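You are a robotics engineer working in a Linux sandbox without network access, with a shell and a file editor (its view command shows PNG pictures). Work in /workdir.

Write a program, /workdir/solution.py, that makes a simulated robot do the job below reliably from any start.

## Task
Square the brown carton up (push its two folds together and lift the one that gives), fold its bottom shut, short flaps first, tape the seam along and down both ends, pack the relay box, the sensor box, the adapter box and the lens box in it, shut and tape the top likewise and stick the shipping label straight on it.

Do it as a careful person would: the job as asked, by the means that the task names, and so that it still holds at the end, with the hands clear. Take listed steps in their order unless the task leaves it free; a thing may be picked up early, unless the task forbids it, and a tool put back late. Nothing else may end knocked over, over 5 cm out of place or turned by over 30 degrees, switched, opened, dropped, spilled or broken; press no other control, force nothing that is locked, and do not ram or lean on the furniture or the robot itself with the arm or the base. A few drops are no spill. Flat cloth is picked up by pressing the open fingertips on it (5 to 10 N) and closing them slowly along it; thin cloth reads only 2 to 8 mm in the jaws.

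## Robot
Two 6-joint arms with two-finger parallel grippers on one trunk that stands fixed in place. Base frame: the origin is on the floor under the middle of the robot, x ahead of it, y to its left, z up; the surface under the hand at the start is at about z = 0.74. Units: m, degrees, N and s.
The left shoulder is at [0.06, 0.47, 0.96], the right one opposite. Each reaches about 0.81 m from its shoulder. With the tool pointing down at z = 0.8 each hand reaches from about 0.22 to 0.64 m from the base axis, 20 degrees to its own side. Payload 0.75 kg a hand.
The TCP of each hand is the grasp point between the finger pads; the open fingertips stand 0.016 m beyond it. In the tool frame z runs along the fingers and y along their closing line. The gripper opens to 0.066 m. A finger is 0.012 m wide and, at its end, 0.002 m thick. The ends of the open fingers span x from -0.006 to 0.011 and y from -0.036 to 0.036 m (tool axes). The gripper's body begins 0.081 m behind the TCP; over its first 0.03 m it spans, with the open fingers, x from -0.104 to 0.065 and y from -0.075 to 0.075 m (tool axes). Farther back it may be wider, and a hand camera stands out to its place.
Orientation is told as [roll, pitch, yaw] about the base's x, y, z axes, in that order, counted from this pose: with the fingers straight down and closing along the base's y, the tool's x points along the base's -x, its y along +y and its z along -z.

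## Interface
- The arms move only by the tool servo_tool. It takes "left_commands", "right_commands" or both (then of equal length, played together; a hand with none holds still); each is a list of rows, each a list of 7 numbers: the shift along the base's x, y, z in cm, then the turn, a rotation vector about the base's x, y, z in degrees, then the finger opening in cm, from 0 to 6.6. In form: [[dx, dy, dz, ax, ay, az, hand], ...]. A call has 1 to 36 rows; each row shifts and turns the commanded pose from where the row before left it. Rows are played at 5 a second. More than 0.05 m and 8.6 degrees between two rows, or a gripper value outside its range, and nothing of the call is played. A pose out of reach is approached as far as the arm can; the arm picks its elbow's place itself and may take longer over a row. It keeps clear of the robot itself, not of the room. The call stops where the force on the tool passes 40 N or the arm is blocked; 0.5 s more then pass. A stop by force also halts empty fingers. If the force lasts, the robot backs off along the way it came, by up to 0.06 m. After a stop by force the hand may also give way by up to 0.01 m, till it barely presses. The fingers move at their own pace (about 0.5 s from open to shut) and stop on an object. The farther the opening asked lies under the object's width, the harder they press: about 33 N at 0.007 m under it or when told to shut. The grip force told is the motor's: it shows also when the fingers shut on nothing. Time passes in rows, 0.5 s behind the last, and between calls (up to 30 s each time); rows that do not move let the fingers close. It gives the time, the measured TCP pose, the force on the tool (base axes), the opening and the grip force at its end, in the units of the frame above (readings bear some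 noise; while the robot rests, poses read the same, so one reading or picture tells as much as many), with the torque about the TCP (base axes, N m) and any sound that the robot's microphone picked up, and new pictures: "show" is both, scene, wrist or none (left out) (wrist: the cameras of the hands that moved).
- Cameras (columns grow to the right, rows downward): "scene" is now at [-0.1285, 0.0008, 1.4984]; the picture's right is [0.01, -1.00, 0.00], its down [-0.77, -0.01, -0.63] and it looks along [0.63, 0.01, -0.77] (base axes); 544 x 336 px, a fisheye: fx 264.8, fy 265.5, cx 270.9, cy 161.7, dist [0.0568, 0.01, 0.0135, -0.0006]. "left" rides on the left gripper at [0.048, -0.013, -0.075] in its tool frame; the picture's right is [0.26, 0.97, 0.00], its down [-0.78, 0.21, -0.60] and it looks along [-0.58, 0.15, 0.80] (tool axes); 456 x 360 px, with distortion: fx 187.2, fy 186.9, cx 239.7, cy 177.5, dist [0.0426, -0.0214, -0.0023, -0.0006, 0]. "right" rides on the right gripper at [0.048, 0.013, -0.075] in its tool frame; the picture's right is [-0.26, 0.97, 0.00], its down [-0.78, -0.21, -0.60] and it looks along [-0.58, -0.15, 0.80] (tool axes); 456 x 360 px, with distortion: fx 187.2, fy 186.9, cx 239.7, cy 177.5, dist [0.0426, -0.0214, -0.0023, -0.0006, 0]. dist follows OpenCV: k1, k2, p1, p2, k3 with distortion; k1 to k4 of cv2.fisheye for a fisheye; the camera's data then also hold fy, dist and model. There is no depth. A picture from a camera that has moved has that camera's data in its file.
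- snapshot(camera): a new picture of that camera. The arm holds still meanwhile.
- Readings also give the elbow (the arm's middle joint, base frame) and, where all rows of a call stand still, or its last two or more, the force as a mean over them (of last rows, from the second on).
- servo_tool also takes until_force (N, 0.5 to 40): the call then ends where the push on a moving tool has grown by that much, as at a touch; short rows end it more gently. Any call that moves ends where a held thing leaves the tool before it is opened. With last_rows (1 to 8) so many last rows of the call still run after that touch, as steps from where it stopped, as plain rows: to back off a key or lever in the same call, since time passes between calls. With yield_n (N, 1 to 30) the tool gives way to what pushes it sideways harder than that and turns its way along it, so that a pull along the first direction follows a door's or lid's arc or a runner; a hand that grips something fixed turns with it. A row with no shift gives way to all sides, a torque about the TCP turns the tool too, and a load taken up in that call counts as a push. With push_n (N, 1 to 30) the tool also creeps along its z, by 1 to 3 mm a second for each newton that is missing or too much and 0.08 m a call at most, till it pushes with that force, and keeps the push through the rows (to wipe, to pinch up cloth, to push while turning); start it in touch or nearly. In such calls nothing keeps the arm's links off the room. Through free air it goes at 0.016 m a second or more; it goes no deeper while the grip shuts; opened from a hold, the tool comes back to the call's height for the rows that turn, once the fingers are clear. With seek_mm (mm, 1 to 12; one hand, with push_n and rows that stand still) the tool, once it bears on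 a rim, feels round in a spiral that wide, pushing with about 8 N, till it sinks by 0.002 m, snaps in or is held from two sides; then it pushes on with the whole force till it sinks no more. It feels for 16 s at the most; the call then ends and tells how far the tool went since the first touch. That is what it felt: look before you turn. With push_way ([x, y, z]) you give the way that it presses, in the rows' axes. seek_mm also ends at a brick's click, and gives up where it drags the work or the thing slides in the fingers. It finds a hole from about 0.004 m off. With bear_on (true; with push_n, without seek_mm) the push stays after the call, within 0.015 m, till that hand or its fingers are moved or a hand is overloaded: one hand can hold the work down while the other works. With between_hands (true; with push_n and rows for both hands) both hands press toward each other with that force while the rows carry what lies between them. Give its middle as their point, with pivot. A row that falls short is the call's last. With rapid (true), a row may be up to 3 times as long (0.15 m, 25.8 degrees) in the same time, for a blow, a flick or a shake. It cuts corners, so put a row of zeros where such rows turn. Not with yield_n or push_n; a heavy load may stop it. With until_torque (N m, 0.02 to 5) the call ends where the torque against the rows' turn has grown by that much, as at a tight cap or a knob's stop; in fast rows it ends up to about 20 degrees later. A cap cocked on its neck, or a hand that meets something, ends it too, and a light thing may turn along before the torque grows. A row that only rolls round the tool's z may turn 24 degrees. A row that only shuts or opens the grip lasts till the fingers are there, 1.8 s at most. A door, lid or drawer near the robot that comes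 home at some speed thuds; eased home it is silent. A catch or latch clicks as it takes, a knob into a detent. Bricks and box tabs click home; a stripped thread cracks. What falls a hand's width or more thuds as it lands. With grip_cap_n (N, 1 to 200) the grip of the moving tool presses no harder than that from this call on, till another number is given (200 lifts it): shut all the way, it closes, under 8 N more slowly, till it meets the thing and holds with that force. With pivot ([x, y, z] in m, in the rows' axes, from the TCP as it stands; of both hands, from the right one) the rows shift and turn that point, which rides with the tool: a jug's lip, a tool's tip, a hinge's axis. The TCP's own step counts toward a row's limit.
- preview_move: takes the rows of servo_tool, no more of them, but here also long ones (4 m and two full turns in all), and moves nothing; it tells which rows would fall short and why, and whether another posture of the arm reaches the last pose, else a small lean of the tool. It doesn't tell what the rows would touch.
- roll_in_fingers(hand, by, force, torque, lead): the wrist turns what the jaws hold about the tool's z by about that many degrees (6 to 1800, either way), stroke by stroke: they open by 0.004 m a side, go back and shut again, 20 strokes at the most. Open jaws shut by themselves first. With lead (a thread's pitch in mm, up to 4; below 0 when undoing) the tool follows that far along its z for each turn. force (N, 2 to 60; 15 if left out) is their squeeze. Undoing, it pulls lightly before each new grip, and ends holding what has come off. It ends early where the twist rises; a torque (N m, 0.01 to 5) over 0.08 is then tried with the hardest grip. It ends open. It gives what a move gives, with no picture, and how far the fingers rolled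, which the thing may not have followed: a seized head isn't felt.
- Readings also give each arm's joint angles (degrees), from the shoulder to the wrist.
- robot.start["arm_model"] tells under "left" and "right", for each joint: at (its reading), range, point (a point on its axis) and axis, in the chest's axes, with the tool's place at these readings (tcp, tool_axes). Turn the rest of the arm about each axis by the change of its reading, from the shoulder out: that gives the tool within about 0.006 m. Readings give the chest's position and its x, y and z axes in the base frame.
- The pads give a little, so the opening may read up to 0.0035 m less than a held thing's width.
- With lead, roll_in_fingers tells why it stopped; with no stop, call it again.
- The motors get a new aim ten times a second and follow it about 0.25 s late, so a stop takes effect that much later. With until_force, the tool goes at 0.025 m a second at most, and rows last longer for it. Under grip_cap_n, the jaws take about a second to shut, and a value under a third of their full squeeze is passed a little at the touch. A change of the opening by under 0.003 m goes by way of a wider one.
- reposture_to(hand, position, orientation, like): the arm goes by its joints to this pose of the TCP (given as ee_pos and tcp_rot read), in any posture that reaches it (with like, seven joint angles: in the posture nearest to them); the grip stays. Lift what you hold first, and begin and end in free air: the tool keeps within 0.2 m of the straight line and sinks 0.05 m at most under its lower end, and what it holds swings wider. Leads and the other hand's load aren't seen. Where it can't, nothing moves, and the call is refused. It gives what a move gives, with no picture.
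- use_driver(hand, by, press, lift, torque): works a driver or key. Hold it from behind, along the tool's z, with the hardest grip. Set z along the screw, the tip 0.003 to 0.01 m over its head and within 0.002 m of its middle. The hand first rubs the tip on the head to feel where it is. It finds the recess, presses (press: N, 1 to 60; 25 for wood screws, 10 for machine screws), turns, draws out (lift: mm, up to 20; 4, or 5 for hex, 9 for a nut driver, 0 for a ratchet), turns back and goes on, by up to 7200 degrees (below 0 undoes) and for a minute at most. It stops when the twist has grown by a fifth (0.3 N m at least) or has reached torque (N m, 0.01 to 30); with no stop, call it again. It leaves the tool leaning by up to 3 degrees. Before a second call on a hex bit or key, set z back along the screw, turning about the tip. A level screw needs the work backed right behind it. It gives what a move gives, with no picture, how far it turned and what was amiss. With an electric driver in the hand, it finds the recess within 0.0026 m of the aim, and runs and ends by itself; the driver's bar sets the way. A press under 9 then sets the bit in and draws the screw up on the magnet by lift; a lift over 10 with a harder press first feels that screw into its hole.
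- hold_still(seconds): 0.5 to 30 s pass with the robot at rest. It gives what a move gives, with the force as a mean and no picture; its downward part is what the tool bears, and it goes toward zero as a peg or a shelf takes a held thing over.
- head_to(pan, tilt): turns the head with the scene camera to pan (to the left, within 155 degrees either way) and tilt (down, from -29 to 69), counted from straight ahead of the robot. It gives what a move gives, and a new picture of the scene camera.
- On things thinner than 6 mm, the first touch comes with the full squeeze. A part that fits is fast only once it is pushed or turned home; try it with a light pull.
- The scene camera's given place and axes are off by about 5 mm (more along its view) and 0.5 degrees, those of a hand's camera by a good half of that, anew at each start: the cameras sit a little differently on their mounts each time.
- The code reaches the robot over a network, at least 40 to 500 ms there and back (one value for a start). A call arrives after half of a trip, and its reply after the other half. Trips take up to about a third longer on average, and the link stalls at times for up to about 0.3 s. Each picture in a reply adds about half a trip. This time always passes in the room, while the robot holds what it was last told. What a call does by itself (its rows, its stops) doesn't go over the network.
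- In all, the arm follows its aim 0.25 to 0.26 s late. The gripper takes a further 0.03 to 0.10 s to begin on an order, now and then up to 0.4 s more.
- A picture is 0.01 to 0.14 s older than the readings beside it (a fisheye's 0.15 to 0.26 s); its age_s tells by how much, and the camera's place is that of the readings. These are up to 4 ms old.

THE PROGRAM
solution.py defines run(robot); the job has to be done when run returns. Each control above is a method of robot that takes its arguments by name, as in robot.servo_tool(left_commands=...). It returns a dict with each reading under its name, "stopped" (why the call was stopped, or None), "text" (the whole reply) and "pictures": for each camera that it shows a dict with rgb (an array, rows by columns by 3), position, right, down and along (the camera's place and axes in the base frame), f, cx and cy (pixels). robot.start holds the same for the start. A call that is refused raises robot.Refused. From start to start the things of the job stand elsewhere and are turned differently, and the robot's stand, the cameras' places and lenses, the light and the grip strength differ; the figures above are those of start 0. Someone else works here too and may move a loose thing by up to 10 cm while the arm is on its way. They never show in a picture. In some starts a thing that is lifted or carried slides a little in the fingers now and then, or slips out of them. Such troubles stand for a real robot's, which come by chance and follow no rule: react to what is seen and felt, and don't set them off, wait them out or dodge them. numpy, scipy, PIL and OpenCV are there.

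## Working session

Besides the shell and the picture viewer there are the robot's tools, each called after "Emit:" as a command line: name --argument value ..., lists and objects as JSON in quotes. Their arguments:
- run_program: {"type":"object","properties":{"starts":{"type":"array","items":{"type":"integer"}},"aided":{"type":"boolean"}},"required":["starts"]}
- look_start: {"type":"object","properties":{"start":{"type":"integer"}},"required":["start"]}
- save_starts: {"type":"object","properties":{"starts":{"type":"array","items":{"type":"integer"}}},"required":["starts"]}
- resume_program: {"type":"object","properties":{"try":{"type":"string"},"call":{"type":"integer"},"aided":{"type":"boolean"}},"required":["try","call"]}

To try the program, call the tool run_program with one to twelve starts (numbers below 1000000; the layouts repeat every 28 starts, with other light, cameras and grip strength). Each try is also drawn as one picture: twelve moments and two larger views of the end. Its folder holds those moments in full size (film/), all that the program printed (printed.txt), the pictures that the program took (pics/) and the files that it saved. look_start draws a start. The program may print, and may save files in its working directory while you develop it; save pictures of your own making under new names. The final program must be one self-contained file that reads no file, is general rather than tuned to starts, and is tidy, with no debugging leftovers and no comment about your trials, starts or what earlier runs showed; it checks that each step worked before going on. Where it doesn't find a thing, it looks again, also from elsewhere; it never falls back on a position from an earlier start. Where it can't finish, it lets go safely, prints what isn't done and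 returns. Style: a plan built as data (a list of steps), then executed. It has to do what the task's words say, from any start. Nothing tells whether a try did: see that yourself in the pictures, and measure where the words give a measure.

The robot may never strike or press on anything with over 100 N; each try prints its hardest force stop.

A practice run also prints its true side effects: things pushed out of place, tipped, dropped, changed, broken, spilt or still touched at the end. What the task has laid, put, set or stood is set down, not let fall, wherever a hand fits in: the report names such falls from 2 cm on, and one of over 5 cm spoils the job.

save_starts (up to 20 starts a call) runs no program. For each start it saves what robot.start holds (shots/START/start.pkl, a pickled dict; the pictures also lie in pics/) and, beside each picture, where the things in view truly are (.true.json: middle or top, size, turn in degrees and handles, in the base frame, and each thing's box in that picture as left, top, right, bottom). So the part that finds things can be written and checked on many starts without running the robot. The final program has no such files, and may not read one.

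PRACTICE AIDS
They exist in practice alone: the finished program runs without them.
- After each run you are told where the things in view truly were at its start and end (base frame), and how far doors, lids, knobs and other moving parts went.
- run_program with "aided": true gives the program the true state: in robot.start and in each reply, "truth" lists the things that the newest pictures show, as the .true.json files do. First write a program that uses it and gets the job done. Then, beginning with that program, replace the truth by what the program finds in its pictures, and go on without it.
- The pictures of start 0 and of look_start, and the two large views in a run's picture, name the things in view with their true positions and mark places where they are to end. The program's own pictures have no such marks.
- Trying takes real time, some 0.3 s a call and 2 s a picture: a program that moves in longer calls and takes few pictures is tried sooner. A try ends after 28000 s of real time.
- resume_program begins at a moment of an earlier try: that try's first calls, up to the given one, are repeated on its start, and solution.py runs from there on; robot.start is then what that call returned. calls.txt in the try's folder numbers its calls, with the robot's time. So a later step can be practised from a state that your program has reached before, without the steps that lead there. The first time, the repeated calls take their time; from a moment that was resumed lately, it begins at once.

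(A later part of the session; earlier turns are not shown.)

```bash
cd /workdir && cat src/c_vision.py src/d_things.py src/e_survey.py
```

```text
# ---------------------------------------------------------------- pictures

# Hue, its half width, and the least saturation and brightness, once the table reads white.
COLOURS = {"card": (35, 14, 0.2, 0.1), "roll": (33, 14, 0.36, 0.1), "tape": (33, 14, 0.58, 0.1),
           "yellow": (49, 10, 0.3, 0.12), "green": (130, 35, 0.2, 0.1), "red": (2, 14, 0.3, 0.12),
           "blue": (228, 25, 0.25, 0.1)}


def ramp(values, middle, half_width):
    return np.clip(0.5 + (values - middle) / (2 * half_width), 0, 1).astype(np.float32)


def sample(image, pixels):
    if not pixels.size:
        return np.zeros(pixels.shape[:-1] + image.shape[2:])
    flat = np.clip(pixels, -1e3, 1e4).astype(np.float32).reshape(-1, pixels.shape[-2], 2)
    parts = [cv2.remap(image, flat[k:k + 30000], None, cv2.INTER_LINEAR) for k in range(0, len(flat), 30000)]
    return np.concatenate(parts).reshape(pixels.shape[:-1] + image.shape[2:])


class View:
    """A picture with its camera. T is the camera's pose: right, down, along, place."""

    def __init__(self, picture):
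        self.rgb = np.asarray(picture["rgb"], np.float32)
        self.fisheye = picture["model"] == "fisheye"
        self.dist = np.array(picture["dist"], float)
        self.focal, self.centre = np.array([picture["f"], picture["fy"]]), np.array([picture["cx"], picture["cy"]])
        self.T = pose(picture["position"], axes(picture["along"], x=np.array(picture["right"])))
        self.hue = self.saturation = self.value = None
        self.maps = {}

    def project(self, points, T=None):
        x, y, z = np.moveaxis(at(inv(self.T if T is None else T), points), -1, 0)
        d = self.dist
        if self.fisheye:
            r = np.hypot(x, y) + 1e-12
            t = np.arctan2(r, z)
            k = t * (1 + d[0] * t ** 2 + d[1] * t ** 4 + d[2] * t ** 6 + d[3] * t ** 8) / r
            u, v = x * k, y * k
        else:
            z = np.maximum(z, np.hypot(x, y) / 2 + 1e-9)
            x, y = x / z, y / z
            r2 = x * x + y * y
            k = 1 + d[0] * np.minimum(r2, 2.5) + d[1] * np.minimum(r2, 2.5) ** 2 + d[4] * np.minimum(r2, 2.5) ** 3
            u = x * k + 2 * d[2] * x * y + d[3] * (r2 + 2 * x * x)
            v = y * k + 2 * d[3] * x * y + d[2] * (r2 + 2 * y * y)
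        return np.stack([u, v], -1) * self.focal + self.centre

    def table_colour(self):
        """The colour of the bare table in this picture, and so the camera's white."""
        spots = np.stack(np.meshgrid(np.arange(0.28, 0.7, 0.005), np.arange(-0.42, 0.25, 0.005), TABLE), -1)
        colours = sample(self.rgb, self.project(spots.reshape(-1, 3)))
        top = colours.max(1)
        grey = colours[(colours.min(1) > 0.72 * top) & (top > 90)]
        expect(len(grey) > 50, "the table is not in view")
        unclipped = grey[grey.max(1) < 250]
        tint = np.median(unit(unclipped if len(unclipped) > 50 else grey), 0)
        return tint / tint.max() * np.percentile(grey.max(1), 75)

    def balance(self, white):
        even = (self.rgb / white).astype(np.float32)
        self.hue, self.saturation, self.value = cv2.split(cv2.cvtColor(even, cv2.COLOR_RGB2HSV))

    def map(self, colour):
        """How much each pixel has this colour, from 0 to 1."""
        if colour not in self.maps:
            grey = 1 - ramp(self.saturation, 0.2, 0.06)
            if colour == "light":
                share = grey * (0.6 + 0.4 * ramp(self.value, 0.36, 0.08)) * ramp(self.value, 0.14, 0.04)
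            elif colour == "white":
                share = grey * ramp(self.value, 0.75, 0.1)
            elif colour == "bright":
                share = np.maximum(ramp(self.value, 0.36, 0.08), ramp(self.saturation * self.value, 0.08, 0.03))
            elif colour == "dark":
                share = 1 - ramp(self.value, 0.6, 0.1)
                share *= 1 - ramp(self.saturation * self.value, 0.1, 0.03)
            else:
                hue, width, saturation, value = COLOURS[colour]
                share = ((1 - ramp(np.abs(wrap(self.hue - hue)), width, 4))
                         * ramp(self.saturation, saturation, 0.06) * ramp(self.value, value, 0.04))
            self.maps[colour] = cv2.GaussianBlur(share, (0, 0), 0.6)
        return self.maps[colour]

    def share(self, colour, points):
        """The part of these points at which the picture shows the colour."""
        return float(sample(self.map(colour), self.project(np.reshape(points, (-1, 3)))).mean())


class Rim:
    """Points on the outline that a shape, a list of prisms, shows to a camera.

    The outline is that against a background of the colour named behind. With none named,
    it is the outline of each coloured part against whatever else.
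    """

    def __init__(self, shape, T, view, spacing=3.0, behind="light"):
        eye = at(inv(T), view.T[:3, 3])
        self.view, self.behind = view, behind
        points, ways, colours = [], [], []
        for body in shape:
            for a, b in body.edges if body.colour else ():
                pixel = np.linalg.norm(a - eye) / view.focal[0]
                count = int(np.linalg.norm(b - a) / pixel / spacing + 0.7)
                points += [a + (b - a) * (k + 0.5) / count for k in range(count)]
                ways += [b - a] * count
                colours += [body.colour] * count
        points, ways, colours = np.array(points), unit(ways), np.array(colours)
        across = unit(np.cross(ways, points - eye)) * np.linalg.norm(points - eye, axis=1)[:, None] / view.focal[0]

        def covered(*offsets):
            depths = np.array([[body.depth(eye, points + o * across) for body in shape] for o in offsets]).min(0)
            alike = np.array([(colours == body.colour) | bool(behind) for body in shape])
            return np.any((depths < 0.97) | (alike & np.isfinite(depths)), 0)

        left, right = covered(-2, -0.05), covered(2, 0.05)
        keep = left != right
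        self.points, self.colours = points[keep], colours[keep]
        self.ways = (ways * np.where(right, -1, 1)[:, None])[keep]

    def pixels(self, T, camera=None):
        """Where the points are in the picture, and the way out of the shape there."""
        spots = self.view.project(self.points @ np.swapaxes(T[..., :3, :3], -1, -2) + T[..., None, :3, 3], camera)
        ahead = (self.points + 0.001 * self.ways) @ np.swapaxes(T[..., :3, :3], -1, -2) + T[..., None, :3, 3]
        along = self.view.project(ahead, camera) - spots + 1e-9
        return spots, unit(along[..., ::-1] * [1, -1])

    def own_colour(self, pixels):
        """How much the picture has each point's colour at its pixels; the points run along the last axis but one."""
        shares = [sample(self.view.map(colour), pixels) * (self.colours == colour) for colour in set(self.colours)]
        return sum(shares, np.zeros(pixels.shape[:-1]))

    def background(self, pixels):
        return sample(self.view.map(self.behind), pixels) if self.behind else 1 - self.own_colour(pixels)

    def shown(self, T):
        """Which points have no black thing, such as an arm, on or beside them."""
        spots, out = self.pixels(T)
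        return sample(self.view.map("bright"), spots + np.array([-2, 2])[:, None, None] * out).min(0) > 0.5

    def score(self, poses, gap):
        """For each pose, the part of the outline that has the shape inside it and the background outside."""
        spots, out = self.pixels(poses)
        inner, outer = spots - gap * out, spots + gap * out
        inside, outside = self.own_colour(inner), self.background(outer)
        return np.mean(inside * outside - 0.3 * self.own_colour(outer), -1)

    def edges(self, T, reach, camera=None):
        """Finds the edge of the shape within reach pixels of each point: which points, where, and its normal."""
        spots, out = self.pixels(T, camera)
        offsets = np.arange(-reach - 2, reach + 2.1, 0.5)
        line = spots + offsets[:, None, None] * out
        inside, outside = self.own_colour(line), self.background(line)
        rgb = sample(self.view.rgb, line)
        slope = np.linalg.norm(rgb[5:-3] - rgb[3:-5], axis=-1)
        fitting = np.maximum(inside[:-8], inside[2:-6]) * np.maximum(outside[8:], outside[6:-2])
        offsets = offsets[4:-4, None]
        best, each = np.argmax(fitting * slope / (1 + (offsets / reach) ** 2), 0), np.arange(len(spots))
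        weights = np.maximum(slope - 0.5 * slope[best, each], 0) * (np.abs(offsets - offsets[best, 0]) < 1.3) + 1e-9
        found = fitting[best, each] > 0.35
        place = spots + out * (np.sum(weights * offsets, 0) / weights.sum(0))[:, None]
        return found, place[found], out[found]

    def misses(self, edges, T, camera=None):
        found, place, out = edges
        return np.sum((place - self.view.project(at(T, self.points[found]), camera)) * out, 1)


def improve(misses, x, spread, scale):
    """Robust Gauss-Newton steps on misses in pixels; spread is how far each unknown is expected to lie from 0."""
    spread, free = np.array(spread, float), np.flatnonzero(spread)
    now = misses(x)
    J = np.column_stack([(misses(x + 0.01 * spread * (np.arange(len(x)) == k)) - now) / 0.01 for k in free])
    step, scaled = np.zeros(len(free)), x[free] / spread[free]
    for _ in range(5):
        weights = 0.5 / (1 + ((now + J @ step) / scale) ** 2) / max(1.0, scale) ** 2
        step = -np.linalg.solve(J.T @ (J * weights[:, None]) + np.eye(len(free)), J.T @ (weights * now) + scaled)
    x = x.copy()
    x[free] += step * spread[free]
    return x


def nudge(x):
    """The pose given by a shift and a rotation vector; two more numbers, if given, skew y along x and along z."""
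    T = pose(x[:3], from_rotvec(x[3:6]))
    if len(x) > 6:
        T[:3, 0] += T[:3, 1] * np.radians(x[6])
        T[:3, 2] += T[:3, 1] * np.radians(x[7])
    return T


def on_table(shift=0.02, turn=10.0, skew=0.0, lean=0.0):
    """The freedom of a thing that rests on the table, as a spread for fit."""
    return [shift, shift, 0, 0, 0, turn, skew, lean]


class Fit:
    """The pose T near a guess at which a shape's outline lies on the edges in the pictures.

    Its quality is the part of the outline, as far as nothing dark hides it, that does so.
    """

    def __init__(self, views, shape, guess, spread, reach=4, behind="light", pivot=np.zeros(3)):
        def moved(x):
            return guess @ pose(pivot) @ nudge(x) @ pose(-pivot)

        x, spread = np.zeros(9), [*spread, 0.3]
        for reach in [reach * 0.6 ** k for k in range(8) if reach * 0.6 ** k > 3] + [3, 2.5, 2]:
            self.rims = [Rim(shape, moved(x), view, 2.0, behind) for view in views]
            self.edges = [rim.edges(moved(x), reach) for rim in self.rims]
            x = improve(lambda v: self.misses(moved(v)) - v[8], x, spread, max(0.5, reach / 3))
        self.T, self.skew, self.lean = moved(x[:6]), x[6], x[7]
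        self.count = int(np.sum(np.abs(self.misses(moved(x)) - x[8]) < 0.9))
        shown = sum(np.sum(found | rim.shown(moved(x))) for rim, (found, _, _) in zip(self.rims, self.edges))
        self.quality = self.count / max(shown, 0.4 * sum(len(rim.points) for rim in self.rims), 1)
        self.x, self.full = x, moved(x)  #D

    def misses(self, T):
        return np.concatenate([rim.misses(edges, T) for rim, edges in zip(self.rims, self.edges)])


def search(view, shape, centre, shift, turn, behind="light"):
    """The few poses on a grid about a level pose at which a shape suits the picture best."""
    pixel = np.linalg.norm(centre[:3, 3] - view.T[:3, 3]) / view.focal[0]
    size = max(np.linalg.norm(body.corners[:, :2], axis=1).max() for body in shape)
    step = max(2 * pixel, min(shift / 12, size / 6))
    steps = np.arange(-round(shift / step), round(shift / step) + 1) * step
    shifts = np.stack(np.meshgrid(steps, steps, 0.0), -1).reshape(-1, 3)
    count, found = round(np.radians(turn) * size / step), []
    for angle in np.arange(-count, count + 1) * np.degrees(step / size):
        T = centre @ pose(R=rot(Z, angle))
        poses = np.repeat(T[None], len(shifts), 0)
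        poses[:, :3, 3] += shifts
        scores = Rim(shape, T, view, size / pixel / 6, behind).score(poses, 0.7 * step / pixel)
        found += [(scores[k], poses[k]) for k in np.argsort(-scores)[:2]]
    return [T for _, T in sorted(found, key=lambda entry: -entry[0])[:4]], 1.5 * step / pixel + 1


def locate(view, shape, centre, shift, turn, spread=on_table(), behind="light"):
    """Searches for a shape and fits it."""
    guesses, reach = search(view, shape, centre, shift, turn, behind)
    return max((Fit([view], shape, T, spread, reach, behind) for T in guesses), key=lambda fit: fit.quality)


# ---------------------------------------------------------------- the things

CARD = 0.0035
LENGTH, WIDTH = 0.21, 0.15
WALL, FLAP = 0.101, 0.0755
HALF_LENGTH, HALF_WIDTH = LENGTH / 2 + CARD, WIDTH / 2 + CARD
HALF_FLAT = (LENGTH + WIDTH) / 2
LABEL, FEEDER = 0.114, 0.075

# Length, width, height and colour.
BOXES = {"relay": (0.1, 0.056, 0.03, "green"), "sensor": (0.095, 0.05, 0.032, "yellow"),
         "adapter": (0.075, 0.054, 0.034, "blue"), "lens": (0.06, 0.048, 0.045, "red")}


def flat_carton(opening=2.0, frame=np.eye(4)):
    """The carton folded flat, or opened by some degrees, with y from its right fold to its left one."""
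    slant, left, parts = rot(X, -opening), np.array([0, HALF_FLAT, CARD]), []
    panels = ((pose(left), LENGTH, -CARD), (pose(left - LENGTH * Y, slant), WIDTH, -CARD),
              (pose(left, slant), WIDTH, CARD), (pose(left - WIDTH * slant[:, 1]), LENGTH, CARD))
    for T, size, thick in panels:
        half = WALL / 2 - CARD * (size == WIDTH)
        parts += [block(both(half), (-size, 0), (0, thick), frame @ T, "card"),
                  block(both(half + FLAP), (CARD - size, -CARD), (0, thick), frame @ T, "card")]
    return parts


def carton_shape(T, lower, upper):
    """The squared carton with its middle at T, its tube along T's z and its seams along T's y.

    The flaps at its lower and upper end are given as (long, short): 0 is straight out, 90 is shut.
    """
    parts = []
    for turn in (0, 90, 180, 270):
        short = turn in (90, 270)
        out, along = (LENGTH / 2, WIDTH / 2) if short else (WIDTH / 2, LENGTH / 2)
        half = WALL / 2 - CARD * short
        face = T @ pose(R=rot(Z, turn)) @ pose([out + CARD / 2, 0, 0])
        parts.append(block(both(CARD / 2), both(along + CARD / 2), both(half), face, "card"))
        for end, angles in ((pose(R=rot(X, 180)), lower), (pose(), upper)):
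            hinge = face @ end @ pose([0, 0, half], rot(Y, -angles[short]))
            parts.append(block(both(CARD / 2), both(along - CARD), (0, FLAP), hinge, "card"))
    return parts


# The carton in its stages, each about the point of the table under its middle, with y along the seams.
STRAIGHT, SHUT = (0, 0), (90, 90)
ON_SIDE = pose([0, 0, HALF_WIDTH], rot(Y, 90))
ON_FLAPS = pose([0, 0, WALL / 2 + FLAP])
UPRIGHT = pose([0, 0, WALL / 2 + CARD / 2])


def box_shape(name):
    length, width, height, colour = BOXES[name]
    return [block(both(length / 2), both(width / 2), (0, height), colour=colour)]


def gun_shape():
    """The tape gun about the middle of its roller, with x from the handle to the nose and y toward the roll."""
    return [block((-0.2925, -0.165), (0.0225, 0.0435), both(0.015), colour="red"),
            disc((-0.1055, 0.06), 0.0535, (-0.027, 0.0245), colour="roll"),
            disc((-0.1055, 0.06), 0.0365, (0.025, 0.026), colour="red"),
            Prism([(-0.06, 0.012), (0.0, -0.012), (0.012, 0.0), (-0.008, 0.028), (-0.05, 0.05)], -0.029, 0.027)]


def label_shape():
    """The label, with x from the end that overhangs its feeder to the other."""
    return [block(both(LABEL / 2), both(0.038), (-0.0003, 0), colour="white")]


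class Thing:
    """Something on the table: its shape, its pose T when last seen, and how it is looked for."""

    def __init__(self, name, shape, T, quality, turn, behind="light", bulk=()):
        self.name, self.shape, self.T, self.bulk = name, shape, T, list(bulk)
        self.quality, self.turn, self.behind, self.spread = quality, turn, behind, on_table()

    def distance(self, points):
        points = at(inv(self.T), points)
        return np.min([body.distance(points) for body in self.shape + self.bulk], 0)


class Carton(Thing):
    """The carton, whose shape changes from step to step. Its pose is level and on the table."""

    def __init__(self):
        super().__init__("carton", flat_carton(), level(0.4, -0.05, 0), 0.55, 45)
        self.stance = self.lower = self.upper = None

    def become(self, stance, lower, upper):
        self.stance, self.lower, self.upper = stance, lower, upper
        self.shape, self.quality = carton_shape(stance, lower, upper), 0.62
        self.spread = on_table(lean=5) if stance is ON_SIDE else on_table(skew=2)

    def flaps(self, long, short):
        self.become(self.stance, self.lower, (long, short))

    @property
    def hinges(self):
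        """The frame in the middle of the upper end, level with the long flaps' hinges."""
        return self.T @ self.stance @ pose([0, 0, WALL / 2])

    @property
    def top(self):
        """The same on the surface of the shut flaps."""
        return self.hinges @ pose([0, 0, CARD / 2])


# ---------------------------------------------------------------- finding things

# Places for a hand's camera, from the middle of the flat carton, and its roll there.
VIEWPOINTS = {
    "left": [(-0.15, -0.05, 0.28, -120), (-0.15, 0.2, 0.2, -30), (0.05, 0.25, 0.2, 0), (0.05, 0.25, 0.2, -150),
             (0.15, 0.15, 0.2, -120), (-0.2, -0.05, 0.2, -60), (-0.2, 0.1, 0.24, 90)],
    "right": [(-0.2, 0.0, 0.2, -60), (-0.2, 0.1, 0.2, 30), (0.15, -0.2, 0.2, 120), (0.0, -0.25, 0.2, 180),
              (-0.05, -0.25, 0.2, 30), (-0.1, 0.1, 0.24, 150), (0.05, -0.25, 0.2, 0)]}


def eye_pose(hand, eye, target, roll):
    """The pose in which a hand's camera is at the eye and sees the target beside the fingers."""
    R = axes(np.subtract(target, eye), x=-X) @ rot(Z, roll) @ rot(Y, 25)
    return pose(eye - R @ (np.array([0.048, -0.013 * SIDE[hand], -0.075]) - TIP), R)


def adjust(rig, shots, carton):
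    """Finds the joints' offsets and the cameras' mounts that explain all pictures of the flat carton.

    Takes them over, and gives the part of the outline that they explain for the worst camera.
    """
    cameras = (*HANDS, "scene")
    joints, hand_mount, head_mount = [0.8, 0.4, 0.4, 2.0, 1.3, 3.5], [0.003] * 3 + [0.3] * 3, [0.006] * 3 + [0.6] * 3
    spread = np.r_[joints * 2, hand_mount * 2, head_mount, on_table(0.05, 10)[:6], [0.3] * 3]
    x = np.zeros(len(spread))

    def camera_pose(camera, q, view, x):
        k = cameras.index(camera)
        moved = np.eye(4) if q is None else rig.arms[camera].fk(q + x[6 * k:6 * k + 6]) @ inv(rig.arms[camera].fk(q))
        return moved @ view.T @ nudge(x[12 + 6 * k:18 + 6 * k])

    def misses(x):
        return [rim.misses(found, carton @ nudge(x[30:36]), camera_pose(*shot, x)) - x[36 + cameras.index(shot[0])]
                for shot, rim, found in zip(shots, rims, edges)]

    rims = [Rim(flat_carton(), carton, view, 3.0 if q is None else 6.0) for _, q, view in shots]
    for reach in (32, 24, 16, 10, 6, 3, 2.5, 2):
        edges = [rim.edges(carton @ nudge(x[30:36]), reach, camera_pose(*shot, x)) for shot, rim in zip(shots, rims)]
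        x = improve(lambda v: np.concatenate(misses(v)), x, spread, max(0.5, reach / 4))
    for k, camera in enumerate(cameras):
        rig.mounts[camera] = rig.mounts[camera] @ nudge(x[12 + 6 * k:18 + 6 * k])
    for k, arm in enumerate(rig.arms.values()):
        arm.offset = arm.offset + x[6 * k:6 * k + 6]
        arm.read(rig.readings)
        arm.aim = arm.aim + x[6 * k:6 * k + 6]
        arm.goal = arm.fk(arm.aim)
    good = {camera: np.mean(np.abs(np.concatenate([m for shot, m in zip(shots, misses(x)) if shot[0] == camera])) < 1.2)
            for camera in cameras}
    note("adjust", x[:12].round(2), (x[12:30] * np.tile([1e3] * 3 + [1] * 3, 3)).round(1), x[36:].round(2), {k: round(v, 2) for k, v in good.items()}, show(carton @ nudge(x[30:36])))  #D
    adjust.last = (shots, rims, edges, misses(x), [camera_pose(*s, x) for s in shots], carton @ nudge(x[30:36]), x)  #D
    return min(good.values())


class Job(Rig):
    """The robot with what it knows of the things of the job."""

    def __init__(self, robot):
        super().__init__(robot)
        feeder = block((-0.033, 0.085), both(0.06), (-FEEDER, 0))
        self.carton = Carton()
        self.gun = Thing("tape gun", gun_shape(), level(0.6, -0.33, 0, TABLE + 0.029), 0.5, 40)
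        self.label = Thing("label", label_shape(), level(0.64, -0.1, 0, TABLE + FEEDER), 0.6, 45, None, [feeder])
        self.boxes = {name: Thing(name + " box", box_shape(name), level(0.5, 0.1, 0), 0.42, 90) for name in BOXES}
        self.things.append(Thing("robot's deck", [block((-0.3, 0.205), both(0.6), (0, 0.835))], np.eye(4), 0, 0))
        self.gun_place = self.gun_grip = None
        self.spots = []

    def free_hands(self):
        return [hand for hand in HANDS if self.arms[hand].holds is None]

    def outlooks(self, thing, cameras):
        """Pictures in which a thing may show: as the robot stands, with the hands aside, and from above it."""
        yield [self.look(camera) for camera in cameras]
        note("look again for", thing.name)  #D
        for hand in self.free_hands():
            self.lift(0.05, hand)
            self.park(hand)
        yield [self.look("scene")]
        for hand in sorted(self.free_hands(), key=lambda hand: -SIDE[hand] * thing.T[1, 3])[:1]:
            target = thing.T[:3, 3]
            self.travel(hand, eye_pose(hand, target + [-0.14, 0.1 * SIDE[hand], 0.34], target, 0), grip=OPEN)
            yield [self.look(hand)]

    def find(self, thing, *cameras):
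        """Looks where a thing is now, and gives its pose."""
        wide = 0.13 if thing in self.things else 0.22
        for views in self.outlooks(thing, cameras or ["scene"]):
            guesses = [locate(view, thing.shape, thing.T, shift, turn, thing.spread, thing.behind).T
                       for view in views for shift, turn in ((0.015, 6), (wide, thing.turn))]
            fits = [Fit(views, thing.shape, T, thing.spread, 6 if len(views) > 1 else 3, thing.behind) for T in guesses]
            best = max(fits, key=lambda fit: fit.count * fit.quality)
            seen(thing, best)  #D
            if best.quality >= thing.quality:
                thing.T = best.T
                self.things += [thing] * (thing not in self.things)
                return thing.T
        raise Trouble(f"the {thing.name} is not to be seen as it should be")

    def approach(self, thing, hover, *cameras):
        """Has hover take the hands near a thing, till a new look finds it where it was before they came."""
        for _ in range(4):
            before = thing.T
            hover(before)
            if near(before, self.find(thing, *cameras), 0.015, 10):
                return thing.T
            note("MOVED", thing.name)  #D
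        raise Trouble(f"the {thing.name} does not stay in one place")


def calibrate(job):
    """Learns how the joints and the cameras truly sit, from pictures of the flat carton."""
    job.take(job.robot.head_to(pan=0, tilt=50))
    job.park(*HANDS)
    carton = job.find(job.carton)
    shots = [("scene", None, job.look("scene"))]
    for hand in HANDS:
        for *eye, roll in VIEWPOINTS[hand]:
            T = eye_pose(hand, carton[:3, 3] + eye, carton[:3, 3], roll)
            if job.arms[hand].posture(T)[1] < 0.01:
                job.travel(hand, T, grip=OPEN)
                view = job.look(hand)
                shots.append((hand, job.arms[hand].q, view))
        job.park(hand)
    expect(near(carton, job.find(job.carton), 0.004, 1.5), "the carton was moved meanwhile")
    expect(adjust(job, shots, carton) > 0.6, "the cameras do not agree with each other")


def find_all(job):
    for thing in (job.carton, job.gun, job.label, *job.boxes.values()):
        job.find(thing)
```

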